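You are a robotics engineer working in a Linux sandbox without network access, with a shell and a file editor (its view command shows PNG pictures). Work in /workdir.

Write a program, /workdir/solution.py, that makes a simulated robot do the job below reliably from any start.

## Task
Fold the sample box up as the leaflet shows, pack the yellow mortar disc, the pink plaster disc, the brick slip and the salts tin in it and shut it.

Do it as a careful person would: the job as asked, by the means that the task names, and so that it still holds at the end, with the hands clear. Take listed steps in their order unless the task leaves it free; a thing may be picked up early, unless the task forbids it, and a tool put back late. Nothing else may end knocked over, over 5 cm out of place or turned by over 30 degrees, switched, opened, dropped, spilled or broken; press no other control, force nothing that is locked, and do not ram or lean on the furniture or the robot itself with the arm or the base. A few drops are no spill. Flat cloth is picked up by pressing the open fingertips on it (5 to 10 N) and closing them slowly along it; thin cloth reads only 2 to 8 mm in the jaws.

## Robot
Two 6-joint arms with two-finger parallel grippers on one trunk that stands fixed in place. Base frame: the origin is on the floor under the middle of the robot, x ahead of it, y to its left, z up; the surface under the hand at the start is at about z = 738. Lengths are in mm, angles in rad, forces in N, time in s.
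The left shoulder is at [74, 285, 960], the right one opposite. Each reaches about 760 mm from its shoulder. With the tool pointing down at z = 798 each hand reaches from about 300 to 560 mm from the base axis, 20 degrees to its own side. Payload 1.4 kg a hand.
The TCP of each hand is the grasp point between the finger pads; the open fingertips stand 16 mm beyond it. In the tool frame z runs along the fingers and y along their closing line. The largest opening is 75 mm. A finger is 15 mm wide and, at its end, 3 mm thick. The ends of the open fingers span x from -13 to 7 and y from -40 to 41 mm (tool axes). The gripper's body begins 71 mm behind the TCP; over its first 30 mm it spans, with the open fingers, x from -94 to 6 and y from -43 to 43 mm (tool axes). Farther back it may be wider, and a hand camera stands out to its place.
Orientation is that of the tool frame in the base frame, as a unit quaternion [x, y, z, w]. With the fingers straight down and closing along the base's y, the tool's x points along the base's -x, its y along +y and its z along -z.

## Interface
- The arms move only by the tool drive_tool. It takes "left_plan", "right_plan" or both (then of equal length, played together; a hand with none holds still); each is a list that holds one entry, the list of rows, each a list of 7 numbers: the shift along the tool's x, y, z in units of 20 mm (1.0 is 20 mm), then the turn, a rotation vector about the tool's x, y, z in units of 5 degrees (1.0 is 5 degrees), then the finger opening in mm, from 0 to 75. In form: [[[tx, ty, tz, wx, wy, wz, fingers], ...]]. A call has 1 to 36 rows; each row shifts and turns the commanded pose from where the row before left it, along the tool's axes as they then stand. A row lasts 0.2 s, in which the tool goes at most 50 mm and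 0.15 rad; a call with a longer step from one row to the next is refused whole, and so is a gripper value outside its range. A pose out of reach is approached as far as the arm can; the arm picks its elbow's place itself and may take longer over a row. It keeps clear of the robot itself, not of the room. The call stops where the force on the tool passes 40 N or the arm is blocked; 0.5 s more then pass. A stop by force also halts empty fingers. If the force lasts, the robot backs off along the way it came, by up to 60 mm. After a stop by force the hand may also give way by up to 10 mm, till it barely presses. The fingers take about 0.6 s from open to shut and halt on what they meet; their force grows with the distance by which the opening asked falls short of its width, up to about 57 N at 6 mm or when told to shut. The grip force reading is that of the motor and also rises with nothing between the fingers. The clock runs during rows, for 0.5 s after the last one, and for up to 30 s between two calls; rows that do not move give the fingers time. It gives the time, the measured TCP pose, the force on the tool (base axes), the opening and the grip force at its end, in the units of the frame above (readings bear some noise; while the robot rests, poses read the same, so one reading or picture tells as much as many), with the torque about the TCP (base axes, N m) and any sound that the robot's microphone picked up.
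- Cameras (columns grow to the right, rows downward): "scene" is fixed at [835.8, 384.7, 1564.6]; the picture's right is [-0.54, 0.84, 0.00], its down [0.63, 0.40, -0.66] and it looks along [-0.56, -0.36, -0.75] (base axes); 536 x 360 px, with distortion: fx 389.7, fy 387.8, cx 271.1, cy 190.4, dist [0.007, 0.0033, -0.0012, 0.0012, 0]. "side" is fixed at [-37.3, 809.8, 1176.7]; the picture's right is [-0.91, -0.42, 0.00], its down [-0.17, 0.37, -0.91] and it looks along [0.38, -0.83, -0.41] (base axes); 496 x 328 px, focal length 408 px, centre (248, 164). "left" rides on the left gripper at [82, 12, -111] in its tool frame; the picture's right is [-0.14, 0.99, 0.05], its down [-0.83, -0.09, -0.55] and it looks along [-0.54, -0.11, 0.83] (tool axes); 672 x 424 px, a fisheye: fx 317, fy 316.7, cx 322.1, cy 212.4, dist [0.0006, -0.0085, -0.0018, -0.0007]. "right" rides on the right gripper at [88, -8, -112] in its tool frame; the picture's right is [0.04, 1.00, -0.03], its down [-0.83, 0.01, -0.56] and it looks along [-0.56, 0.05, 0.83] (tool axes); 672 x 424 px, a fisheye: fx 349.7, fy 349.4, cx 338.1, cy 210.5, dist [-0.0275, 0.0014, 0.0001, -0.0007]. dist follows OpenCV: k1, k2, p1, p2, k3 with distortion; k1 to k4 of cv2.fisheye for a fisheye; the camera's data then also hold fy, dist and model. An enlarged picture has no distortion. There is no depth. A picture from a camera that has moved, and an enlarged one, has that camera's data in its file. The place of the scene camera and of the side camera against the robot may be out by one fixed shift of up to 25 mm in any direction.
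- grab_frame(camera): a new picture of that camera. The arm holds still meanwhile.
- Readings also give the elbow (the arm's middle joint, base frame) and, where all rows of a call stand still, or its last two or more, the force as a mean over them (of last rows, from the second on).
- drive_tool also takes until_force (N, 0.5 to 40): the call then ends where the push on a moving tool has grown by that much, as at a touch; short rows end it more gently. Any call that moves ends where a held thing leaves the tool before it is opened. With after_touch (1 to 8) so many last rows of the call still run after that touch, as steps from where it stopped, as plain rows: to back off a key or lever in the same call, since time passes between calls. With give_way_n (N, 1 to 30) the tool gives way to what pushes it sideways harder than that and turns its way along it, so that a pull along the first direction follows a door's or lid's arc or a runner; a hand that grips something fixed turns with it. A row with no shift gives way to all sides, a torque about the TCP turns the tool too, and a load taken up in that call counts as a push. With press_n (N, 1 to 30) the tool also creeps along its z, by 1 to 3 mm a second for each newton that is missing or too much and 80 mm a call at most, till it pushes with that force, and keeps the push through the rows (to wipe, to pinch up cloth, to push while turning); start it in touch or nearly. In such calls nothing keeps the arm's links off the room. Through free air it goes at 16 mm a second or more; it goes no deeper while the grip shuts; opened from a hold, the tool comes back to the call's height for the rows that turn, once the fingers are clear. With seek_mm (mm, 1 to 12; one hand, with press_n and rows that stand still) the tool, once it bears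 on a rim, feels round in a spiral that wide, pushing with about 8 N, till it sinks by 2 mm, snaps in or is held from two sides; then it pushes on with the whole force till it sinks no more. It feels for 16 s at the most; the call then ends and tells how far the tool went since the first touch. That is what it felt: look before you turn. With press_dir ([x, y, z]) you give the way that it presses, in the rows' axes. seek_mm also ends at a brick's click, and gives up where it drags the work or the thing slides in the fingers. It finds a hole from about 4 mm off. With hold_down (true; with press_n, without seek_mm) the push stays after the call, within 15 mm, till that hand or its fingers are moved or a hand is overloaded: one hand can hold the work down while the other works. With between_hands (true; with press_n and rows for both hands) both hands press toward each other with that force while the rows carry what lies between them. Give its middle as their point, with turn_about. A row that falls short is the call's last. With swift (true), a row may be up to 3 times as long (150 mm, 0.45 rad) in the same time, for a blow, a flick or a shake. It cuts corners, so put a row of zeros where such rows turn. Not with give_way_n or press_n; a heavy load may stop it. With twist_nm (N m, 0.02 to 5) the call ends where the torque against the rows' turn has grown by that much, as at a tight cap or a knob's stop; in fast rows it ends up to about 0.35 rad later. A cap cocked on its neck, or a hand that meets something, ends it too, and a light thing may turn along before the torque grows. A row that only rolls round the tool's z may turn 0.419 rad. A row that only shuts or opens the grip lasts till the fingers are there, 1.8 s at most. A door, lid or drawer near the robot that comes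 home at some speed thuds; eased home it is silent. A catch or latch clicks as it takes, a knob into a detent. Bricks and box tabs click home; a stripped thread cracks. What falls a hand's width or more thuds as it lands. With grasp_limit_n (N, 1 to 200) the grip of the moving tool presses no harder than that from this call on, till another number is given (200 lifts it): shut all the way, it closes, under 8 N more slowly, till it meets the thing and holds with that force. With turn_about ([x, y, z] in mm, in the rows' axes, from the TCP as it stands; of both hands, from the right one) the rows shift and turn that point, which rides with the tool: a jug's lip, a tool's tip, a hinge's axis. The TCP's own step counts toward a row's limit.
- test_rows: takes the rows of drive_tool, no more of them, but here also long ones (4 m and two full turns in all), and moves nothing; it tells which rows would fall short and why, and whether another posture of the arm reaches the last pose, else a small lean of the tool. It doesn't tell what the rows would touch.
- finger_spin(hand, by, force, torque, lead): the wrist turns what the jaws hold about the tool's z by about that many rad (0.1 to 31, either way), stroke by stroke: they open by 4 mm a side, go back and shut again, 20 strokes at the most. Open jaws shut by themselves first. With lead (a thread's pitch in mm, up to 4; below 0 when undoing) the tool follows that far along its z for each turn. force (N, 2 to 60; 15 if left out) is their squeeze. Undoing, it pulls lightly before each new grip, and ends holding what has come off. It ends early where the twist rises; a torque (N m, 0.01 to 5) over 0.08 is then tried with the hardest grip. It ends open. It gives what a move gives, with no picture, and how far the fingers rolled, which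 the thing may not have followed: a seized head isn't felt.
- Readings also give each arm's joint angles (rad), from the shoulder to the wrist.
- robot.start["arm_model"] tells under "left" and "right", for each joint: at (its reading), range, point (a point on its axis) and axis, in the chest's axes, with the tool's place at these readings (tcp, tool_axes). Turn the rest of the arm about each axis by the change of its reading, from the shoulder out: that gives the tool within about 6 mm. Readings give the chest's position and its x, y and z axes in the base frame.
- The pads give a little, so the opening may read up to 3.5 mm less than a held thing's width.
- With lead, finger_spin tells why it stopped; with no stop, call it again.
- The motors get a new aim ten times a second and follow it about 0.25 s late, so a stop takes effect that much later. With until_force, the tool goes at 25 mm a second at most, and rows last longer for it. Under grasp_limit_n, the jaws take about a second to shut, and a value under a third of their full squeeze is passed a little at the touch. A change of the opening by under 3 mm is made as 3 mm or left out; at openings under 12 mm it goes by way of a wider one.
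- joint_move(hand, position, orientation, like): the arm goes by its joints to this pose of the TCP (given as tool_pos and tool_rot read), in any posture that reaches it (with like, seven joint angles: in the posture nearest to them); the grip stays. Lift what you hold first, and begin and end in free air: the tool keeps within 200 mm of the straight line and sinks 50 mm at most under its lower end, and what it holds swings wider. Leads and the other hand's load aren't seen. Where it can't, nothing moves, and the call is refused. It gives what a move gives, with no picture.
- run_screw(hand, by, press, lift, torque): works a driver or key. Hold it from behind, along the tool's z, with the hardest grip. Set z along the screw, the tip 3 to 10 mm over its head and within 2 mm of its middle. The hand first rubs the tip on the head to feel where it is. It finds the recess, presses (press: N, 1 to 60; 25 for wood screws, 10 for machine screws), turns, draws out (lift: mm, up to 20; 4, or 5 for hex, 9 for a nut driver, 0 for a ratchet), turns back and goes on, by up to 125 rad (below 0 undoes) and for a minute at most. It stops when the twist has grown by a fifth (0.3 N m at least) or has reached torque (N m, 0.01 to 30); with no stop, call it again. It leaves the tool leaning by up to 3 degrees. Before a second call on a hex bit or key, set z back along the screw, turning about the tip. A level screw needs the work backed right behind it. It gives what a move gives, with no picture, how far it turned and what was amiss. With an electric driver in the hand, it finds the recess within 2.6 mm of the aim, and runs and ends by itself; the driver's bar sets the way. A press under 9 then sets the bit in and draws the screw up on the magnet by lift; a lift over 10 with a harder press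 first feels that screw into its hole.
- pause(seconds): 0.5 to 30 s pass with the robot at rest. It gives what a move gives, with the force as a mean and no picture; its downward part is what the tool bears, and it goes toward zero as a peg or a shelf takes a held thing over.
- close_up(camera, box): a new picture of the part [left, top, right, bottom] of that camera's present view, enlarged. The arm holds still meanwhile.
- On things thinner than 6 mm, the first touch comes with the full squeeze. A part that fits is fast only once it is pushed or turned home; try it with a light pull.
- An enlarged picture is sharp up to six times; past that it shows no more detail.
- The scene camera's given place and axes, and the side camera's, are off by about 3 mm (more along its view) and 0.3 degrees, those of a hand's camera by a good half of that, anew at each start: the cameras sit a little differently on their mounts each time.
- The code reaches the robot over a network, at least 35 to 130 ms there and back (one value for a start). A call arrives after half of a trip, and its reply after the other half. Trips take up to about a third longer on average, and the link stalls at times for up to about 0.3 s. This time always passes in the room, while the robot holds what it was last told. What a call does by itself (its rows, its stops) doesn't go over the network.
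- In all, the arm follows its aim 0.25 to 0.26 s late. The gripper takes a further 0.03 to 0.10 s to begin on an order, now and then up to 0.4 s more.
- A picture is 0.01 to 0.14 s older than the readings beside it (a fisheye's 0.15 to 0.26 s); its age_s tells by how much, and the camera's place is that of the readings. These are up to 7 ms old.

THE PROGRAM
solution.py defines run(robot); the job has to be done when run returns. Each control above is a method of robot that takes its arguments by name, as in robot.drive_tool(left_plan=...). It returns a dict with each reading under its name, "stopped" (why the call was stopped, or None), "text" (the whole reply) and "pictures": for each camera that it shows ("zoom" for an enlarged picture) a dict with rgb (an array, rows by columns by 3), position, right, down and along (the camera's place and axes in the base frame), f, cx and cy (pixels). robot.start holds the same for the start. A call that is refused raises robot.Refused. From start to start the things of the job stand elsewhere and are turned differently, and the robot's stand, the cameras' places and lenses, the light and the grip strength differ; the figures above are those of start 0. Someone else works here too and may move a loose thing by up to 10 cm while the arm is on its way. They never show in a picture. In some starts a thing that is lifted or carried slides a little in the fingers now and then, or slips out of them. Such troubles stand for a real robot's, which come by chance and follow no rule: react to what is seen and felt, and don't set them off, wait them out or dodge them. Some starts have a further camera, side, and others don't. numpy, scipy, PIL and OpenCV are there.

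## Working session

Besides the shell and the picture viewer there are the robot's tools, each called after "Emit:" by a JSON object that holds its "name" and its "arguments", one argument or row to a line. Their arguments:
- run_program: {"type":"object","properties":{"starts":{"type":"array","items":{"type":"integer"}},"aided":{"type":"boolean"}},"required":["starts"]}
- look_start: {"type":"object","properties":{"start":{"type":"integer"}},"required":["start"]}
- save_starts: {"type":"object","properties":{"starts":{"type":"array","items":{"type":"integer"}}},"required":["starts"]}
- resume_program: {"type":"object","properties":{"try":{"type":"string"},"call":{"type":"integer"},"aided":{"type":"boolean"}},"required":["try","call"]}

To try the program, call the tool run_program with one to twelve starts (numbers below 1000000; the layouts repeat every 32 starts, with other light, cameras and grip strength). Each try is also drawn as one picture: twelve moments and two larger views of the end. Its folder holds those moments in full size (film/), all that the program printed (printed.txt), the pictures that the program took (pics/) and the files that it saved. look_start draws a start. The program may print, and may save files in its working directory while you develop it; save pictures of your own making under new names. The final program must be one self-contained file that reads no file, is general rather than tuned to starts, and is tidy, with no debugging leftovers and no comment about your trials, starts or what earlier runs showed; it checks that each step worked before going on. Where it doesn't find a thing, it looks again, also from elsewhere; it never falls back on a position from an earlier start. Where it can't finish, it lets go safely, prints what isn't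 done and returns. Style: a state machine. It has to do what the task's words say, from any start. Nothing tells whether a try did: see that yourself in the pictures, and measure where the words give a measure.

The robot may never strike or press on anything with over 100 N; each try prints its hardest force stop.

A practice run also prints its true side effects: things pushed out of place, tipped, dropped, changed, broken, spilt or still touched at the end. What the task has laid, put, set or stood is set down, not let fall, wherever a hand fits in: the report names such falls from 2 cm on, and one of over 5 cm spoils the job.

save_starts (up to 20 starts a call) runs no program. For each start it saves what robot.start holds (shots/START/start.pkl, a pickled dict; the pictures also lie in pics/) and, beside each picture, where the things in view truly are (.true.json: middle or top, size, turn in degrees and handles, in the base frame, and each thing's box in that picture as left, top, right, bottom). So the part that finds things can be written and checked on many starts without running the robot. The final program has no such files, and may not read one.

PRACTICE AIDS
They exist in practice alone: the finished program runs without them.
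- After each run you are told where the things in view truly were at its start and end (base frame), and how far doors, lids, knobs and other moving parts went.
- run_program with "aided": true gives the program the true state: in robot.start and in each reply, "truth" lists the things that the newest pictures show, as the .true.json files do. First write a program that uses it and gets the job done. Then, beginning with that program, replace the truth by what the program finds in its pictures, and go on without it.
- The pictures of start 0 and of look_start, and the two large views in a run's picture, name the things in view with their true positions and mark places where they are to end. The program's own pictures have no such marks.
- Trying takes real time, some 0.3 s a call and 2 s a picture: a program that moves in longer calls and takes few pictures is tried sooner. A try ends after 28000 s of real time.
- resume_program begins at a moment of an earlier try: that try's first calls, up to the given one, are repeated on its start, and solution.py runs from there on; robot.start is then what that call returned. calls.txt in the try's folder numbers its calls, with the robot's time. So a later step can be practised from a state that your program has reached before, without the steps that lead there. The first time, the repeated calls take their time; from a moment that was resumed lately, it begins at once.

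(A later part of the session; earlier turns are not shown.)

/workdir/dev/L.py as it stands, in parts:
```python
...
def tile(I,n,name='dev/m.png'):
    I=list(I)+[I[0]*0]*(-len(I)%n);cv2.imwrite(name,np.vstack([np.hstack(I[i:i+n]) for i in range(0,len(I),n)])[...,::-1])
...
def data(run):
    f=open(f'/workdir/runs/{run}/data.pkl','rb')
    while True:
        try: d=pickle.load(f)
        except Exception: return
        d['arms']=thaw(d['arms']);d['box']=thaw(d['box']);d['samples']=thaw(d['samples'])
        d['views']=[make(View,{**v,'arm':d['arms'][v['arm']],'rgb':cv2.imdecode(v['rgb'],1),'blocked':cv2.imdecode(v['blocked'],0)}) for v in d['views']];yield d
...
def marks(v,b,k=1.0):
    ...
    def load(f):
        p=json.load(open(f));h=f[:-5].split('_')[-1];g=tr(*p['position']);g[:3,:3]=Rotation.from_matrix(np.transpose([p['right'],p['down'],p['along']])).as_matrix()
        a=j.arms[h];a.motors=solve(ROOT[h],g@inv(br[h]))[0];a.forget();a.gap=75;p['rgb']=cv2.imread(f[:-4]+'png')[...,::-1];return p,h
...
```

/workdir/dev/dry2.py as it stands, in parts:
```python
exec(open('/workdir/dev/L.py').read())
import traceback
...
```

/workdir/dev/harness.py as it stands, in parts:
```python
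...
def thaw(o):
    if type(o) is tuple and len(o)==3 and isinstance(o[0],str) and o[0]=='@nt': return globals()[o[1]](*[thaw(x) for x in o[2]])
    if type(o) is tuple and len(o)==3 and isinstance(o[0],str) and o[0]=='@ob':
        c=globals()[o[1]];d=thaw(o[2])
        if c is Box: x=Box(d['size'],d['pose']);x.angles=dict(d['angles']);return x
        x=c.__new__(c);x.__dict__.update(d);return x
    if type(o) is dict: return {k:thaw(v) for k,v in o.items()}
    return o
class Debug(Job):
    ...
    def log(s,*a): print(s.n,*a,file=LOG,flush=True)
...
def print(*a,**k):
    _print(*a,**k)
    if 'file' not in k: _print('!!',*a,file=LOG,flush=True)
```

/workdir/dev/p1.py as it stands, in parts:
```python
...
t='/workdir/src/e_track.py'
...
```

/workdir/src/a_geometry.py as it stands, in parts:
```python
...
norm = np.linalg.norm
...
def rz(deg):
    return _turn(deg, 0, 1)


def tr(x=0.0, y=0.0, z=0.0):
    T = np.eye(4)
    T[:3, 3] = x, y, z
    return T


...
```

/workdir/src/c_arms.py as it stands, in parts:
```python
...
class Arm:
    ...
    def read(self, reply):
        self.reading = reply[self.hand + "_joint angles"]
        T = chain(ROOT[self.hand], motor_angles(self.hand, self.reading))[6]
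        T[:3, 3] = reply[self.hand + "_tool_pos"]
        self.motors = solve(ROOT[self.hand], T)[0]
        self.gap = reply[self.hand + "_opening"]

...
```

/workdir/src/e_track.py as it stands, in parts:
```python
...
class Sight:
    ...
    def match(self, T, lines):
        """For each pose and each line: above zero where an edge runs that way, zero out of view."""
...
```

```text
truly, at the start (base frame, mm): sample box middle [496.0, 179.0, 741.0], turned -37.0 degrees; yellow mortar disc middle [283.0, -67.0, 749.0], turned -42.0 degrees; sample box inside top [497.0, 181.0, 742.0], turned -37.0 degrees; pink plaster disc middle [307.0, -210.0, 749.0], turned -146.0 degrees; brick slip middle [384.0, -84.0, 748.0], turned -78.0 degrees; salts tin middle [483.0, -311.0, 749.0], turned 25.0 degrees; sample box left front ear middle [327.0, 168.0, 741.0], turned to -0.0 degrees (shut 90.0, open 0.0); sample box wall top middle [412.0, 67.0, 741.0], turned to -0.0 degrees (shut 90.0, open 0.0); sample box inner wall middle [394.0, 43.0, 741.0], turned to -0.0 degrees (shut 90.0, open 0.0); sample box front wall middle [430.0, 91.0, 741.0], turned to -0.0 degrees (shut 90.0, open 0.0); sample box left side middle [393.0, 257.0, 741.0], turned to 0.0 degrees (shut 90.0, open 0.0); sample box right front ear middle [533.0, 13.0, 741.0], turned to -0.0 degrees (shut 90.0, open 0.0); sample box left back ear middle [459.0, 344.0, 741.0], turned to 0.0 degrees (shut 90.0, open 0.0); sample box right side middle [599.0, 102.0, 741.0], turned to 0.0 degrees (shut 90.0, open 0.0); sample box back wall middle [563.0, 268.0, 741.0], turned to -0.0 degrees (shut 90.0, open 0.0); sample box right back ear middle [665.0, 190.0, 741.0], turned to 0.0 degrees (shut 90.0,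 open 0.0)
truly, at the end (base frame, mm): sample box middle [470.0, -97.0, 741.0], turned 9.0 degrees; yellow mortar disc middle [532.0, -124.0, 752.0], turned -78.0 degrees; sample box inside top [470.0, -95.0, 742.0], turned 9.0 degrees; pink plaster disc middle [403.0, -59.0, 752.0], turned -121.0 degrees; brick slip middle [515.0, -54.0, 751.0], turned -81.0 degrees; salts tin middle [416.0, -138.0, 752.0], turned 55.0 degrees; sample box wall top middle [483.0, -177.0, 795.0], turned to 79.6 degrees (shut 90.0, open 0.0); sample box left lid wing middle [377.0, -111.0, 774.0], turned to 99.8 degrees (shut 90.0, open 0.0); sample box left side middle [369.0, -113.0, 768.0], turned to 89.2 degrees (shut 90.0, open 0.0); sample box front wall middle [483.0, -180.0, 768.0], turned to 89.6 degrees (shut 90.0, open 0.0); sample box lid flap middle [482.0, -170.0, 773.0], turned to 91.0 degrees (shut 90.0, open 0.0); sample box inner wall middle [482.0, -173.0, 769.0], turned to 99.5 degrees (shut 90.0, open 0.0); sample box lid middle [469.0, -93.0, 795.0], turned to 89.2 degrees (shut 90.0, open 0.0); sample box left back ear middle [386.0, -32.0, 768.0], turned to 95.6 degrees (shut 90.0, open 0.0); sample box back wall middle [457.0, -15.0, 768.0], turned to 90.6 degrees (shut 90.0, open 0.0); sample box right lid wing middle [586.0, -78.0, 802.0], turned to -18.7 degrees (shut 90.0, open 0.0)
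truly, parts that move: sample box left front ear turns from 90 (shut) to 0 (open) degrees: -0 at the start, -69.7 to 172 on the way, 89.6 at the end; sample box wall top turns from 90 (shut) to 0 (open) degrees: -0 at the start, -0.7 to 97.7 on the way, 79.6 at the end; sample box inner wall turns from 90 (shut) to 0 (open) degrees: -0 at the start, -0 to 110.8 on the way, 99.5 at the end; sample box front wall turns from 90 (shut) to 0 (open) degrees: -0 at the start, -0.1 to 90.8 on the way, 89.6 at the end; sample box left side turns from 90 (shut) to 0 (open) degrees: 0 at the start, 0 to 158.2 on the way, 89.2 at the end; sample box right front ear turns from 90 (shut) to 0 (open) degrees: -0 at the start, -78.9 to 172 on the way, 89.6 at the end; sample box left back ear turns from 90 (shut) to 0 (open) degrees: 0 at the start, -63.6 to 172 on the way, 95.6 at the end; sample box right side turns from 90 (shut) to 0 (open) degrees: 0 at the start, 0 to 161.3 on the way, 89.2 at the end
While locking the front wall: stopped in row 6 (left hand): the force on the tool passed its limit at 40 N (the readings are from after the stop); the commanded pose is now the measured one
While folding the wings: the finger lost the panel
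620 done real=1419 {'e front wall': 2, 'recovering': 2, 'packing': 5}

start 18: the program ran to its end; ended at 1256 s after 609 calls; force stops 2, the hardest at 40 N; side effects: none; picture: runs/077_start18/film.png
truly, at the start (base frame, mm): sample box middle [452.0, 278.0, 745.0], turned -6.0 degrees; yellow mortar disc middle [485.0, -147.0, 752.0], turned 129.0 degrees; sample box inside top [452.0, 280.0, 747.0], turned -6.0 degrees; pink plaster disc middle [345.0, -106.0, 752.0], turned -54.0 degrees; brick slip middle [607.0, -194.0, 753.0], turned -6.0 degrees; salts tin middle [565.0, -52.0, 753.0], turned 83.0 degrees; sample box left front ear middle [318.0, 175.0, 745.0], turned to -0.0 degrees (shut 90.0, open 0.0); sample box wall top middle [437.0, 132.0, 745.0], turned to -0.0 degrees (shut 90.0, open 0.0); sample box inner wall middle [434.0, 103.0, 745.0], turned to -0.0 degrees (shut 90.0, open 0.0); sample box front wall middle [440.0, 161.0, 745.0], turned to -0.0 degrees (shut 90.0, open 0.0); sample box left side middle [330.0, 291.0, 745.0], turned to 0.0 degrees (shut 90.0, open 0.0); sample box right front ear middle [562.0, 149.0, 745.0], turned to -0.0 degrees (shut 90.0, open 0.0); sample box left back ear middle [342.0, 408.0, 745.0], turned to 0.0 degrees (shut 90.0, open 0.0); sample box right side middle [575.0, 266.0, 745.0], turned to 0.0 degrees (shut 90.0, open 0.0); sample box back wall middle [465.0, 395.0, 745.0], turned to -0.0 degrees (shut 90.0, open 0.0); sample box right back ear middle [587.0, 382.0, 745.0], turned to 0.0 degrees (shut 90.0, open 0.0)
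truly, at the end (base frame, mm): sample box middle [423.0, -100.0, 745.0], turned 0.0 degrees; yellow mortar disc middle [468.0, -139.0, 755.0], turned 144.0 degrees; pink plaster disc middle [369.0, -51.0, 755.0], turned -54.0 degrees; brick slip middle [469.0, -53.0, 756.0], turned 89.0 degrees; salts tin middle [369.0, -139.0, 756.0], turned 97.0 degrees; sample box wall top middle [423.0, -189.0, 798.0], turned to 80.1 degrees (shut 90.0, open 0.0); sample box front wall middle [423.0, -192.0, 772.0], turned to 89.6 degrees (shut 90.0, open 0.0); sample box inner wall middle [423.0, -185.0, 773.0], turned to 99.1 degrees (shut 90.0, open 0.0); sample box lid flap middle [423.0, -180.0, 769.0], turned to 85.4 degrees (shut 90.0, open 0.0); sample box left side middle [327.0, -100.0, 772.0], turned to 90.0 degrees (shut 90.0, open 0.0); sample box left lid wing middle [333.0, -96.0, 774.0], turned to 95.0 degrees (shut 90.0, open 0.0); sample box lid middle [423.0, -93.0, 794.0], turned to 94.4 degrees (shut 90.0, open 0.0); sample box left back ear middle [356.0, -12.0, 772.0], turned to 89.5 degrees (shut 90.0, open 0.0); sample box right lid wing middle [514.0, -97.0, 774.0], turned to 95.3 degrees (shut 90.0, open 0.0); sample box right side middle [520.0, -101.0, 772.0], turned to 90.5 degrees (shut 90.0, open 0.0); sample box back wall middle [424.0, -8.0, 772.0], turned to 87.8 degrees (shut 90.0, open 0.0)
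truly, parts that move: sample box left front ear turns from 90 (shut) to 0 (open) degrees: -0 at the start, -76.2 to 172 on the way, 89.6 at the end; sample box wall top turns from 90 (shut) to 0 (open) degrees: -0 at the start, -1.4 to 97.9 on the way, 80.1 at the end; sample box inner wall turns from 90 (shut) to 0 (open) degrees: -0 at the start, -0 to 110.3 on the way, 99.1 at the end; sample box front wall turns from 90 (shut) to 0 (open) degrees: -0 at the start, -0.1 to 90.7 on the way, 89.6 at the end; sample box left side turns from 90 (shut) to 0 (open) degrees: 0 at the start, 0 to 160.2 on the way, 90 at the end; sample box right front ear turns from 90 (shut) to 0 (open) degrees: -0 at the start, -78.3 to 172 on the way, 89.6 at the end; sample box left back ear turns from 90 (shut) to 0 (open) degrees: 0 at the start, -71 to 159.3 on the way, 89.5 at the end; sample box right side turns from 90 (shut) to 0 (open) degrees: 0 at the start, 0 to 160.8 on the way, 90.5 at the end
While folding the sides: stopped in row 10 (left hand): the force on the tool passed its limit at 40 N (the readings are from after the stop); the commanded pose is now the measured one
While folding the wings: stopped in row 5 (left hand): the force on the tool passed its limit at 40 N (the readings are from after the stop); the commanded pose is now the measured one
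609 done real=1328 {'ng the sideR': 2, 'recovering': 2, 'ng the wingL': 2, 'packing': 5, 'e brick slip': 3}

start 19: the program ran to its end; ended at 939 s after 483 calls; force stops 2, the hardest at 47 N; side effects: none; picture: runs/077_start19/film.png
truly, at the start (base frame, mm): sample box middle [511.0, 37.0, 738.0], turned 5.0 degrees; yellow mortar disc middle [547.0, -335.0, 746.0], turned -20.0 degrees; sample box inside top [511.0, 39.0, 740.0], turned 5.0 degrees; pink plaster disc middle [570.0, -441.0, 746.0], turned 148.0 degrees; brick slip middle [598.0, -256.0, 745.0], turned -129.0 degrees; salts tin middle [447.0, -200.0, 746.0], turned 99.0 degrees; sample box left side middle [395.0, 27.0, 738.0], turned to 0.0 degrees (shut 90.0, open 0.0); sample box left back ear middle [384.0, 150.0, 738.0], turned to 0.0 degrees (shut 90.0, open 0.0); sample box left front ear middle [406.0, -96.0, 738.0], turned to -0.0 degrees (shut 90.0, open 0.0); sample box left lid wing middle [383.0, 273.0, 738.0], turned to 0.0 degrees (shut 90.0, open 0.0); sample box back wall middle [500.0, 161.0, 738.0], turned to -0.0 degrees (shut 90.0, open 0.0); sample box front wall middle [523.0, -87.0, 738.0], turned to -0.0 degrees (shut 90.0, open 0.0); sample box wall top middle [526.0, -116.0, 738.0], turned to -0.0 degrees (shut 90.0, open 0.0); sample box inner wall middle [528.0, -144.0, 738.0], turned to 0.0 degrees (shut 90.0, open 0.0); sample box lid middle [489.0, 280.0, 738.0], turned to 0.0 degrees (shut 90.0, open 0.0); sample box right side middle [628.0, 48.0, 738.0], turned to 0.0 degrees (shut 90.0, open 0.0)
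truly, at the end (base frame, mm): sample box middle [414.0, 43.0, 738.0], turned -11.0 degrees; yellow mortar disc middle [547.0, -335.0, 746.0], turned -20.0 degrees; sample box inside top [414.0, 45.0, 740.0], turned -11.0 degrees; pink plaster disc middle [570.0, -441.0, 746.0], turned 148.0 degrees; brick slip middle [598.0, -256.0, 745.0], turned -129.0 degrees; salts tin middle [316.0, -527.0, 746.0], turned 44.0 degrees; sample box left lid wing middle [357.0, 306.0, 738.0], turned to 0.0 degrees (shut 90.0, open 0.0); sample box left back ear middle [372.0, 147.0, 763.0], turned to 92.3 degrees (shut 90.0, open 0.0); sample box lid middle [461.0, 282.0, 738.0], turned to -0.0 degrees (shut 90.0, open 0.0); sample box back wall middle [438.0, 165.0, 738.0], turned to 0.0 degrees (shut 90.0, open 0.0); sample box wall top middle [388.0, -92.0, 775.0], turned to 52.1 degrees (shut 90.0, open 0.0); sample box inner wall middle [391.0, -75.0, 796.0], turned to 42.4 degrees (shut 90.0, open 0.0); sample box lid flap middle [482.0, 394.0, 738.0], turned to 0.2 degrees (shut 90.0, open 0.0); sample box left side middle [326.0, 60.0, 764.0], turned to 92.0 degrees (shut 90.0, open 0.0); sample box right back ear middle [492.0, 122.0, 763.0], turned to 94.9 degrees (shut 90.0, open 0.0); sample box front wall middle [392.0, -73.0, 755.0], turned to 40.0 degrees (shut 90.0, open 0.0)
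truly, parts that move: sample box left side turns from 90 (shut) to 0 (open) degrees: 0 at the start, 0 to 160.2 on the way, 92 at the end; sample box left back ear turns from 90 (shut) to 0 (open) degrees: 0 at the start, -76.4 to 167.7 on the way, 92.3 at the end; sample box left front ear turns from 90 (shut) to 0 (open) degrees: -0 at the start, -76.7 to 172 on the way, 88.2 at the end; sample box left lid wing turns from 90 (shut) to 0 (open) degrees: 0 at the start, 0 to 0 on the way, 0 at the end; sample box back wall turns from 90 (shut) to 0 (open) degrees: -0 at the start, -0.2 to 1.1 on the way, 0 at the end; sample box front wall turns from 90 (shut) to 0 (open) degrees: -0 at the start, -0.1 to 90.7 on the way, 40 at the end; sample box wall top turns from 90 (shut) to 0 (open) degrees: -0 at the start, -0.7 to 97.3 on the way, 52.1 at the end; sample box inner wall turns from 90 (shut) to 0 (open) degrees: 0 at the start, 0 to 77.3 on the way, 42.4 at the end
While folding the sides: stopped in row 3 (left hand): the force on the tool passed its limit at 47 N (the readings are from after the stop); the commanded pose is now the measured one
While folding the sides: stopped in row 10 (left hand): the force on the tool passed its limit at 40 N (the readings are from after the stop); the commanded pose is now the measured one
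While locking the front wall: stopped in row 2 (right hand): the held thing left the tool; the commanded pose is now the measured one
Giving up: locking the front wall failed 6 times
Not done: locking the front wall, folding the back wall and the flap, folding the wings, placing the box, packing the samples, shutting the lid, taking the hands away
483 done real=927 {'ng the sideL': 2, 'recovering': 3, 'ng the sideR': 2, 'e front wall': 7}

start 21: the program ran to its end; ended at 231 s after 138 calls; force stops 0; side effects: none; picture: runs/077_start21/film.png
truly, at the start (base frame, mm): sample box middle [321.0, 172.0, 744.0], turned -5.0 degrees; yellow mortar disc middle [405.0, -360.0, 751.0], turned -170.0 degrees; sample box inside top [321.0, 174.0, 745.0], turned -5.0 degrees; pink plaster disc middle [311.0, -288.0, 751.0], turned 43.0 degrees; brick slip middle [488.0, -207.0, 751.0], turned -13.0 degrees; salts tin middle [345.0, -120.0, 752.0], turned -108.0 degrees; sample box front wall middle [310.0, 51.0, 744.0], turned to -0.0 degrees (shut 90.0, open 0.0); sample box wall top middle [307.0, 22.0, 744.0], turned to -0.0 degrees (shut 90.0, open 0.0); sample box left front ear middle [181.0, 60.0, 744.0], turned to -0.0 degrees (shut 90.0, open 0.0); sample box inner wall middle [305.0, -6.0, 744.0], turned to 0.0 degrees (shut 90.0, open 0.0); sample box left side middle [192.0, 184.0, 744.0], turned to 0.0 degrees (shut 90.0, open 0.0); sample box right front ear middle [438.0, 37.0, 744.0], turned to -0.0 degrees (shut 90.0, open 0.0); sample box right side middle [450.0, 160.0, 744.0], turned to 0.0 degrees (shut 90.0, open 0.0); sample box back wall middle [332.0, 293.0, 744.0], turned to -0.0 degrees (shut 90.0, open 0.0);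 sample box left back ear middle [203.0, 304.0, 744.0], turned to 0.0 degrees (shut 90.0, open 0.0); sample box right back ear middle [461.0, 281.0, 744.0], turned to 0.0 degrees (shut 90.0, open 0.0)
truly, at the end (base frame, mm): sample box middle [321.0, 172.0, 744.0], turned -5.0 degrees; yellow mortar disc middle [405.0, -360.0, 751.0], turned -170.0 degrees; sample box inside top [321.0, 174.0, 745.0], turned -5.0 degrees; pink plaster disc middle [311.0, -288.0, 751.0], turned 43.0 degrees; brick slip middle [488.0, -207.0, 751.0], turned -13.0 degrees; salts tin middle [345.0, -120.0, 752.0], turned -108.0 degrees; sample box back wall middle [332.0, 293.0, 744.0], turned to -0.0 degrees (shut 90.0, open 0.0); sample box left back ear middle [203.0, 304.0, 744.0], turned to 0.0 degrees (shut 90.0, open 0.0); sample box lid middle [342.0, 409.0, 744.0], turned to 0.0 degrees (shut 90.0, open 0.0); sample box left lid wing middle [224.0, 423.0, 744.0], turned to 0.0 degrees (shut 90.0, open 0.0); sample box left side middle [192.0, 184.0, 744.0], turned to 0.0 degrees (shut 90.0, open 0.0); sample box right back ear middle [461.0, 281.0, 744.0], turned to 0.0 degrees (shut 90.0, open 0.0); sample box right lid wing middle [461.0, 401.0, 744.0], turned to 0.0 degrees (shut 90.0, open 0.0); sample box right side middle [450.0, 160.0, 744.0], turned to 0.0 degrees (shut 90.0, open 0.0); sample box lid flap middle [353.0, 520.0, 744.0], turned to 0.0 degrees (shut 90.0, open 0.0); sample box front wall middle [310.0, 51.0, 744.0], turned to -0.0 degrees (shut 90.0, open 0.0)
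truly, parts that move: sample box front wall turns from 90 (shut) to 0 (open) degrees: -0 at the start, -0 to -0 on the way, -0 at the end; sample box wall top turns from 90 (shut) to 0 (open) degrees: -0 at the start, -0 to -0 on the way, -0 at the end; sample box left front ear turns from 90 (shut) to 0 (open) degrees: -0 at the start, -0 to -0 on the way, -0 at the end; sample box inner wall turns from 90 (shut) to 0 (open) degrees: 0 at the start, 0 to 0 on the way, 0 at the end; sample box left side turns from 90 (shut) to 0 (open) degrees: 0 at the start, 0 to 0 on the way, 0 at the end; sample box right front ear turns from 90 (shut) to 0 (open) degrees: -0 at the start, -0 to -0 on the way, -0 at the end; sample box right side turns from 90 (shut) to 0 (open) degrees: 0 at the start, 0 to 0 on the way, 0 at the end; sample box back wall turns from 90 (shut) to 0 (open) degrees: -0 at the start, -0 to -0 on the way, -0 at the end
While folding the sides: the hands can't do this step anywhere on the table
While folding the sides: the hands can't do this step anywhere on the table
While folding the sides: the hands can't do this step anywhere on the table
While folding the sides: the hands can't do this step anywhere on the table
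While folding the sides: the hands can't do this step anywhere on the table
While folding the sides: the hands can't do this step anywhere on the table
While folding the sides: the hands can't do this step anywhere on the table
Giving up: folding the sideL failed 7 times
Not done: folding the sides, folding the ears, locking the front wall, folding the back wall and the flap, folding the wings, placing the box, packing the samples, shutting the lid, taking the hands away
138 done real=198 {'ng the sideL': 8, 'recovering': 7}

start 22: the program ran to its end; ended at 941 s after 482 calls; force stops 2, the hardest at 46 N; side effects: none; picture: runs/077_start22/film.png
truly, at the start (base frame, mm): sample box middle [453.0, 199.0, 748.0], turned 39.0 degrees; yellow mortar disc middle [317.0, -234.0, 756.0], turned -121.0 degrees; sample box inside top [452.0, 200.0, 750.0], turned 39.0 degrees; pink plaster disc middle [582.0, -28.0, 756.0], turned -10.0 degrees; brick slip middle [539.0, -201.0, 756.0], turned -62.0 degrees; salts tin middle [479.0, -77.0, 756.0], turned -48.0 degrees; sample box left side middle [362.0, 125.0, 748.0], turned to 0.0 degrees (shut 90.0, open 0.0); sample box left front ear middle [438.0, 30.0, 748.0], turned to -0.0 degrees (shut 90.0, open 0.0); sample box left back ear middle [284.0, 222.0, 748.0], turned to 0.0 degrees (shut 90.0, open 0.0); sample box left lid wing middle [213.0, 327.0, 748.0], turned to 0.0 degrees (shut 90.0, open 0.0); sample box back wall middle [374.0, 297.0, 748.0], turned to -0.0 degrees (shut 90.0, open 0.0); sample box inner wall middle [571.0, 52.0, 748.0], turned to -0.0 degrees (shut 90.0, open 0.0); sample box wall top middle [552.0, 76.0, 748.0], turned to -0.0 degrees (shut 90.0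, open 0.0); sample box front wall middle [532.0, 100.0, 748.0], turned to -0.0 degrees (shut 90.0, open 0.0); sample box lid middle [299.0, 391.0, 748.0], turned to -0.0 degrees (shut 90.0, open 0.0); sample box right side middle [545.0, 272.0, 748.0], turned to -0.0 degrees (shut 90.0, open 0.0)
truly, at the end (base frame, mm): sample box middle [402.0, 144.0, 748.0], turned 4.0 degrees; yellow mortar disc middle [317.0, -234.0, 756.0], turned -121.0 degrees; sample box inside top [402.0, 145.0, 750.0], turned 4.0 degrees; pink plaster disc middle [514.0, -368.0, 756.0], turned -39.0 degrees; brick slip middle [539.0, -201.0, 756.0], turned -62.0 degrees; salts tin middle [410.0, -345.0, 756.0], turned -77.0 degrees; sample box left back ear middle [336.0, 232.0, 776.0], turned to 94.0 degrees (shut 90.0, open 0.0); sample box left lid wing middle [279.0, 387.0, 748.0], turned to 0.0 degrees (shut 90.0, open 0.0); sample box back wall middle [394.0, 269.0, 748.0], turned to -0.0 degrees (shut 90.0, open 0.0); sample box left side middle [313.0, 138.0, 776.0], turned to 89.7 degrees (shut 90.0, open 0.0); sample box lid middle [386.0, 390.0, 748.0], turned to 0.0 degrees (shut 90.0, open 0.0); sample box right back ear middle [456.0, 239.0, 775.0], turned to 95.4 degrees (shut 90.0, open 0.0); sample box lid flap middle [378.0, 506.0, 748.0], turned to 0.0 degrees (shut 90.0, open 0.0); sample box right lid wing middle [493.0, 401.0, 748.0], turned to 0.2 degrees (shut 90.0, open 0.0); sample box right side middle [491.0, 149.0, 776.0], turned to 91.9 degrees (shut 90.0, open 0.0); sample box left front ear middle [346.0, 47.0, 776.0], turned to 95.2 degrees (shut 90.0, open 0.0)
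truly, parts that move: sample box left side turns from 90 (shut) to 0 (open) degrees: 0 at the start, 0 to 151.9 on the way, 89.7 at the end; sample box left front ear turns from 90 (shut) to 0 (open) degrees: -0 at the start, -49 to 172 on the way, 95.2 at the end; sample box left back ear turns from 90 (shut) to 0 (open) degrees: 0 at the start, -41.4 to 170.7 on the way, 94 at the end; sample box left lid wing turns from 90 (shut) to 0 (open) degrees: 0 at the start, 0 to 0 on the way, 0 at the end; sample box back wall turns from 90 (shut) to 0 (open) degrees: -0 at the start, -0.1 to 0.1 on the way, -0 at the end; sample box inner wall turns from 90 (shut) to 0 (open) degrees: -0 at the start, -0 to 111.7 on the way, 61.8 at the end; sample box wall top turns from 90 (shut) to 0 (open) degrees: -0 at the start, -0.4 to 14.6 on the way, 2.2 at the end; sample box front wall turns from 90 (shut) to 0 (open) degrees: -0 at the start, -0.1 to 19.9 on the way, 4.5 at the end
While locking the front wall: stopped in row 2 (right hand): the force on the tool passed its limit at 46 N (the readings are from after the stop); the commanded pose is now the measured one
While locking the front wall: stopped in row 10 (right hand): the force on the tool passed its limit at 46 N (the readings are from after the stop); the commanded pose is now the measured one
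While locking the front wall: the card's edge keeps slipping off the finger
While locking the front wall: the card's edge keeps slipping off the finger
While locking the front wall: the card's edge keeps slipping off the finger
Giving up: locking the front wall failed 6 times
Not done: locking the front wall, folding the back wall and the flap, folding the wings, placing the box, packing the samples, shutting the lid, taking the hands away
482 done real=953 {'e front wall': 7, 'recovering': 5}
```

```bash
cd /workdir; F='leave_hold\|rise+\|let_go'; echo "## 5"; grep -v "$F" runs/077_start5/log.txt | awk '/LOST/{c++} c<4' | tail -22 | cut -c1-150; echo "## 10"; grep -v "$F" runs/077_start10/log.txt | awk '/=== pack/{c++} c>=7' | awk '/recover/{exit} 1'| cut -c1-150; grep size runs/077_start10/log.txt | tail -1 | cut -c1-50
```

```text
## 5
561  transfer+7 r[-57 -47  79] e[-2  3 -3] o49 
562  transfer+8 r[-61 -49   2] e[-4  3 -3] o49 
563  transfer+14 r[-61 -48   2] e[-4  4 -3] o60 
569 track [ 436. -150.] 1 q0.33/856 | 
569 samples yello [382. -97.]/[382. -96.] pink  [ 481. -198.]/[ 480. -196.] salts [ 385. -193.]/[ 384. -191.]
569 === pack t=1199 real=1257
573 samples brick [ 173. -494.]/[ 172. -495.]
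574  transfer+2 r[-270 -337   -1] e[-4  3 -3] o63 
575  transfer+3 r[-270 -338   -1] e[-4  3 -3] o46 
576  transfer+7 r[-113 -371   20] e[-3  3 -5] o46 
577  transfer+8 r[-113 -368   -1] e[-4  4 -3] o46 
578  transfer+14 r[-113 -367   -1] e[-4  4 -3] o57 
579 === pack t=1222 real=1274
583 samples brick [ 327. -521.]/[ 327. -520.]
584  transfer+2 r[-116 -366    2] e[-3  4 -3] o74 
585  transfer+3 r[-116 -365    1] e[-3  4 -4] o66 
587  transfer+7 r[36 58 24] e[-5 -4 -6] o66  box[ 34. 184.   0.]
588  transfer+8 r[36 58 17] e[-4 -4 10] o66  box[ 34. 184.   0.]
589  transfer+14 r[37 60  9] e[-3 -2  2] o74  box[ 34. 186.   0.]
595 LOST [ 436. -150.] 1 q-0.05/839 |  box[ 34. 186.   0.]
595 LOST [ 436. -150.] 1 q0.06/789 |  box[ 34. 186.   0.]
600 LOST [ 436. -150.] 1 q-0.08/605 |  box[ 34. 186.   0.]
## 10
626 === pack t=1250 real=1245
630 samples yello [ 432. -225.]/[ 436. -224.]
631  transfer+2 r[-118 -185    4] e[ 0  1 -2] o66 
632  transfer+3 r[-119 -185    2] e[-1  1 -4] o50 
633  transfer+7 r[ 47 -40  72] e[-3  3 -8] o50 
634  transfer+8 r[ 48 -43   4] e[-5  3 -5] o50 
635  transfer+14 r[ 48 -43   4] e[-5  3 -5] o62 
641 track [514. -25.] 11 q0.36/831 | 
641 samples yello [568. -56.]/[569. -55.] pink  [449.  18.]/[452.  18.] brick [472. -62.]/[474. -63.] salts [537.  40.]/[539.  39.]
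641 === pack t=1284 real=1273
641 === shut t=1284 real=1274
641 plan 5.0 left [514. -25.] 11 here 0s
646 track [513. -25.] 11 q0.27/581 |  box[ 3. -0.  1.]
647  take_hold+3 r[-59 -89  26] e[-2  1 -3] o9 lid=-2 box[ 3. -0.  1.]
648  raise_lid+3 l[ -2 370  10] e[-2  3 -2] o0  box[ 3. -0.  1.]
649  raise_lid+4 l[ 11 164 210] e[ 8  3 16] o0 lid=11 front=90 box[  7. -11.  -1.]
650  raise_lid+6 l[  2 132 103] e[ 2  7 -4] o0 back=61 lid=8 box[  7. -11.  -1.]
651  raise_lid+6 l[  2 101  99] e[ 2  8 -4] o0 back=77 box[  7. -11.  -1.]
652  raise_lid+6 l[  1  85 126] e[ 1  8 -7] o0 back=85 box[  7. -11.  -1.]
653  raise_lid+6 l[  3  61 151] e[ 3  7 -3] o0 back=91 lid=12 box[  7. -11.  -1.]
654  raise_lid+6 l[  3  85 160] e[ 3  5 -3] o0 back=85 lid=8 box[  7. -11.  -1.]
657  block_front+1 r[   2 -101   37] e[ 2 -5  0] o0  box[ 7. -7. -1.]
658  raise_lid+9 l[ 1 -7 97] e[1 6 0] o0 back=91 lid=65 box[ 7. -7. -1.]
659  hook_flap+6 r[   0 -126   67] e[ 0  2 -4] o0  box[ 7. -2. -1.]
660  hook_flap+8 r[ -3 -66  40] e[-3  4 -2] o0 back=85 lid=71 flap=105 box[ 7. -2. -1.]
661  tuck_flap+9 l[  2 -10  93] e[2 4 1] o0 r[ -4 -73  40] e[-4  1 -3] o0 back=90 lid=69 box[ 7. -2. -1.]
662  tuck_flap+9 l[  2 -13  89] e[2 4 5] o0 r[ -4 -74  39] e[-4  0 -4] o0 lid=70 box[ 7. -3. -1.]
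663  tuck_flap+9 l[  3 -15  85] e[3 4 9] o0 r[ -4 -75  39] e[-4 -2 -4] o0 lid=73 flap=107 box[ 7. -3. -1.]
664  tuck_flap+9 l[  3 -16  81] e[ 3  4 12] o0 r[ -4 -76  39] e[-4 -3 -4] o0 lid=75 flap=109 box[ 8. -3. -1.]
665  tuck_flap+9 l[  3 -15  77] e[3 5 8] o0 r[ -4 -77  39] e[-4 -1 -6] o0 lid=79 box[ 8. -4. -1.]
666  tuck_flap+9 l[  4 -13  68] e[4 7 0] o0 r[ -4 -77  40] e[-4  1 -8] o0 back=87 lid=85 box[ 8. -4. -1.]
667  lower_lid+10 l[  3 -13  69] e[ 3  6 -1] o0 r[  0 -94  73] e[ 0  2 -3] o0 flap=92 box[ 8. -4. -1.]
668  lower_lid+12 r[  -1 -161   88] e[-1  1 -3] o0  box[ 8. -4. -1.]
669  press_lid+3 l[  3 -14  74] e[ 3  5 -3] o0  box[ 8. -4. -1.]
670  press_lid+4 l[  5 -22  66] e[ 5  1 15] o0  box[ 9. -8. -1.]
671  press_lid+3 l[  3 -19  80] e[3 0 3] o0  box[ 9. -8. -1.]
672  press_lid+4 l[  2 -21  66] e[ 2  1 15] o0  box[ 11. -11.  -1.]
673  press_lid+3 l[ -1 -17  72] e[-1  2 -4] o0  box[ 11. -11.  -1.]
674  press_lid+4 l[  3 -23  65] e[ 3 -1 14] o0 wingL=103 box[ 14. -15.  -1.]
675  press_lid+3 l[  0 -20  78] e[ 0 -1  2] o0  box[ 14. -15.  -1.]
676  press_lid+4 l[ -1 -21  60] e[-1  2  9] o0 wingL=104 box[ 14. -16.  -1.]
682 track [528. -44.] 10 q0.19/309 back:86/87(54) lid:86/86(48) flap:44/91(23) | beL=89
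682 samples yello None/[582. -77.] pink  None/[467.   0.] brick None/[489. -84.] salts None/[555.  19.]
682 === shut t=1363 real=1381
!! While shutting the lid: the hands can't do this step anywhere on the table
71 size [186.1 184.7  51.    8.2   4.2] [477.2 268
```

```bash
cd /workdir; F='leave_hold\|rise+\|let_go'; echo "## 18"; grep -v "$F" runs/077_start18/log.txt | grep -B4 -A4 "shove" | cut -c1-130 | head -14;  echo "## 13"; grep size runs/077_start13/log.txt | tail -1 | cut -c1-50; grep -v "$F" runs/077_start13/log.txt | awk '/=== back/{c++} c>=1' | grep -v "pinch_up+\(8\|10\|18\|20\)\|=== recover" | head -64 | cut -c1-130; echo "## 16"; grep -v "$F" runs/077_start16/log.txt | grep -B14 -A3 "lost the panel" | cut -c1-130
```

```text
## 18
## 13
72 size [193.3 176.   50.4   8.2   3.6] [406.6 274
376 === back t=744 real=775
376 plan 2.4 left [408. 101.] 1 here 0s
381 track [407. 101.] 0 q0.38/307 | 
382  take_hold+5 r[23 39  2] e[-2 -1 -3] o0 
385  pinch_up+15 l[ -2 298   7] e[-2 -2  5] o52 flap=10
386  pinch_up+15 l[ -3 301   7] e[-3  1  4] o45 flap=19
387  pinch_up+15 l[ -2 309  10] e[-2 11  6] o32 flap=41
390  crease_back+7 l[  0 324  66] e[ 0 -1  2] o75 
392  crease_back+9 l[  1 326  12] e[1 2 1] o25 
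393  crease_back+10 l[  1 322  17] e[ 1 -2  3] o2 lid=2 flap=36
395  crease_back+11 l[  2 110 236] e[ 2  4 -3] o2 back=77 lid=8 flap=8
396  crease_back+12 l[  0 323  18] e[0 0 5] o2 back=3 lid=-2 flap=36
397  crease_back+13 l[  1 292  24] e[1 0 3] o2 flap=119
398  crease_back+15 l[  0 313  24] e[0 0 2] o30 flap=60
399  crease_back+16 l[  1 349 102] e[ 1 -1  2] o30 
408 track [407. 101.] 0 q0.31/472 back:6/3(120) lid:-6/-2(103) flap:64/60(48) | 
408 === back t=818 real=864
408 === wings t=818 real=864
408 plan -1.2 left [445. -75.] 0 MOVE 17s
413 track [409. 100.] 0 q0.35/393 | 
414  take_hold+3 l[-99  -1  22] e[-3 -1 -1] o2  box[-3.  2. -1.]
415  slide+5 l[ -62 -176   24] e[-2 -1  2] o2  box[  42. -171.    0.]
416  slide+7 l[ -61 -176   24] e[-1 -1  2] o30  box[  42. -171.    0.]
422 track [451. -72.] 1 q0.37/711 | 
427 track [443. -74.] -1 q0.25/324 |  box[9. 3. 2.]
428  take_hold+3 l[-99   1  19] e[-3  1 -3] o2 
429  slide+5 l[-104   -3   20] e[-2 -2 -3] o2  box[-5. -5. -0.]
430  slide+7 l[-103   -4   21] e[-1 -2 -1] o30  box[-5. -5. -1.]
436 track [438. -79.] -2 q0.36/705 | 
441 track [432. -80.] -3 q0.24/299 |  box[6. 2. 0.]
442  take_hold+3 l[-98  -1  21] e[-2 -1 -1] o2 
443  slide+5 l[-93  -1  22] e[-3 -2  0] o2  box[8. 4. 2.]
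444  slide+7 l[-92  -1  22] e[-3 -2  0] o30  box[8. 4. 2.]
450 track [439. -76.] 0 q0.36/701 | 
450 plan -1.2 left [439. -76.] 0 here 1s
455 track [439. -76.] 0 q0.21/339 | 
456  take_hold+5 r[-19 153   3] e[-4  1 -2] o0 back=5 lid=0 tilt5
459  pinch_up+15 l[-93 256   3] e[-5  1  1] o47 wingL=11 tilt5
460  pinch_up+15 l[-92 255   6] e[-5  0  3] o46 wingL=19 tilt5
461  pinch_up+15 l[-98 254   8] e[-13  -1   4] o37 wingL=41 tilt5
464  swing_over+4 l[-132  250    0] e[ 2 -4  2] o75  tilt5
465  swing_over+19 l[-122  249   17] e[ 6 -5  6] o75 wingL=44 tilt5
466  swing_over+19 l[-105  250   30] e[ 8 -4  4] o75 wingL=72 tilt5
467  swing_over+19 l[-95 250  33] e[-3 -4  0] o75 wingL=86 tilt5
468  swing_over+19 l[-89 251  34] e[-8 -4  1] o75 wingL=94 tilt5
469  swing_over+19 l[-86 250  32] e[-7 -4  1] o75 wingL=98 tilt5
470  swing_over+19 l[-87 251  32] e[-10  -4   2] o75  tilt5
471  swing_over+19 l[-85 250  31] e[-7 -4  2] o75 wingL=102 tilt5
472  swing_over+19 l[-75 250  28] e[ 0 -4  0] o75 wingL=120 tilt5
473  swing_over+19 l[-67 251  22] e[ 1 -4  2] o75 wingL=138 tilt5
474  swing_over+19 l[-61 251  13] e[ 2 -3  1] o75 wingL=158 tilt5
475  swing_over+19 l[-59 251   8] e[ 1 -3  1] o75 wingL=168 tilt5
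477  fold_flange+12 l[-107  251   77] e[-1 -4  2] o75 wingL=100 tilt5
484 track [440. -77.] 0 q0.24/651 wingL:102/100(17) | 
484 === wings t=982 real=1025
484 plan 0.8 left [440. -77.] 0 here 1s
489 LOST [440. -77.] 0 q0.04/475 | 
!! While folding the wings: the box isn't where it was
500 track [439. -77.] -1 q0.26/690 wingR:14(20) | 
500 === wings t=1006 real=1046
500 plan 1.0 left [439. -77.] -1 here 1s
505 LOST [439. -77.] -1 q0.04/475 wingR:14/0 | 
!! While folding the wings: the box isn't where it was
516 track [440. -77.] 0 q0.27/692 wingR:14(22) | 
## 16
484  pinch_up+15 l[ 93 252  -1] e[-1  2 -4] o61 wingR=12 box[-7.  4. -2.] tilt5
485  pinch_up+15 l[ 97 252  -1] e[ 4  2 -4] o51 wingR=21 box[-7.  4. -2.] tilt5
486  pinch_up+15 l[ 85 254  -8] e[ -5   4 -13] o6 wingR=14 box[-7.  4. -2.] tilt5
487  pinch_up+18 l[ 91 251   6] e[-2  1 -2] o75  box[-7.  4. -2.] tilt5
488  pinch_up+20 l[123 250   7] e[-1  0 -1] o75  box[-7.  4. -2.] tilt5
489  pinch_up+8 l[106 251  -2] e[ 0  1 -3] o66  box[-7.  4. -2.] tilt5
490  pinch_up+10 l[106 251  -2] e[ 4  1 -2] o63  box[-7.  4. -2.] tilt5
491  pinch_up+15 l[ 94 253  -2] e[ 1  3 -4] o54 wingR=25 box[-7.  4. -2.] tilt5
492  pinch_up+15 l[104 253  -1] e[11  3 -3] o42 wingR=32 box[-7.  4. -2.] tilt5
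493  pinch_up+15 l[106 252  13] e[15  2  9] o25 wingR=65 box[-7.  4. -2.] tilt5
494  pinch_up+18 l[ 90 251   6] e[-3  1 -3] o75 wingR=30 box[-7.  4. -2.] tilt5
495  pinch_up+20 l[123 250   6] e[ 0  0 -2] o75  box[-7.  4. -2.] tilt5
496  swing_over+4 l[140 254   2] e[-2  3  4] o75 wingR=35 box[-7.  4. -2.] tilt5
497  swing_over+19 l[105 255  14] e[-30   5   2] o75 wingR=84 box[-7.  4. -2.] tilt5
!! While folding the wings: the finger lost the panel
497 === recover t=1068 real=1171
508 track [455. -77.] 10 q0.26/775 wingR:118(1) | 
508 === wings t=1083 real=1186
```

```bash
cd /workdir; cat > dev/gl.py <<'EOF'
exec(open('/workdir/dev/L.py').read())
import re
R=[]
for f in sorted(glob.glob('/workdir/runs/07[27]_*/log.txt')):
    L=open(f).read().split('\n');run=f.split('/')[-2]
    D=[]
    fp=open(f.replace('log.txt','data.pkl'),'rb')
    while True:
        try: d=pickle.load(fp)
        except Exception: break
        if d['kind']=='track': D.append(d)
    T=[l for l in L if re.match(r'\d+ (track|LOST)',l)]
    for d,l in zip(D,T):
        m=re.match(r'\d+ (\w+) \[\s*(\S+)\s+(\S+)\] (\S+) q(\S+)/',l);b=thaw(d['box']);t=d['truth']['sample box'];P=d['G']@tr(*t['centre'])@rz(t['yaw'])
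        A=tr(float(m[2]),float(m[3]),P[2,3])@rz(float(m[4]));e=lambda T:norm((T-P)[:2,3])
        R.append((d['reach'],m[1]=='track',e(b.pose),e(A),float(m[5]),b.angles['flap']>40))
R=np.array(R)
for late in (0,1):
    g=R[(R[:,0]==10)&(R[:,2]<15)&(R[:,5]==late)];print(len(g),'before',np.percentile(g[:,2],[50,90,99]),'after',np.percentile(g[:,3],[50,90,99]),'q',np.percentile(g[:,4],[1,5,50])*100)
print(R[(R[:,2]>15)&(R[:,0]==10)])
d=[d for d in data('077_start16') if d['kind']=='track' and d['n']==508][0]
print({k:(round(v),round(d['ang'].get(k,-1))) for k,v in d['box'].angles.items() if k in ('back','lid','flap','wingL','wingR')},d['fresh']&{'wingR'})
tile([marks(v,d['box']) for v in d['views']],2)
EOF
python3 dev/gl.py
```

```text
244 before [0.9 1.8 3.4] after [1.  2.2 5.4] q [14.  24.3 38. ]
96 before [1.2 2.8 9.5] after [1.5 3.4 9.2] q [ 4.  4. 29.]
[]
{'back': (2, 6), 'lid': (-2, -1), 'flap': (62, 60), 'wingL': (100, 100), 'wingR': (0, 41)} set()
```

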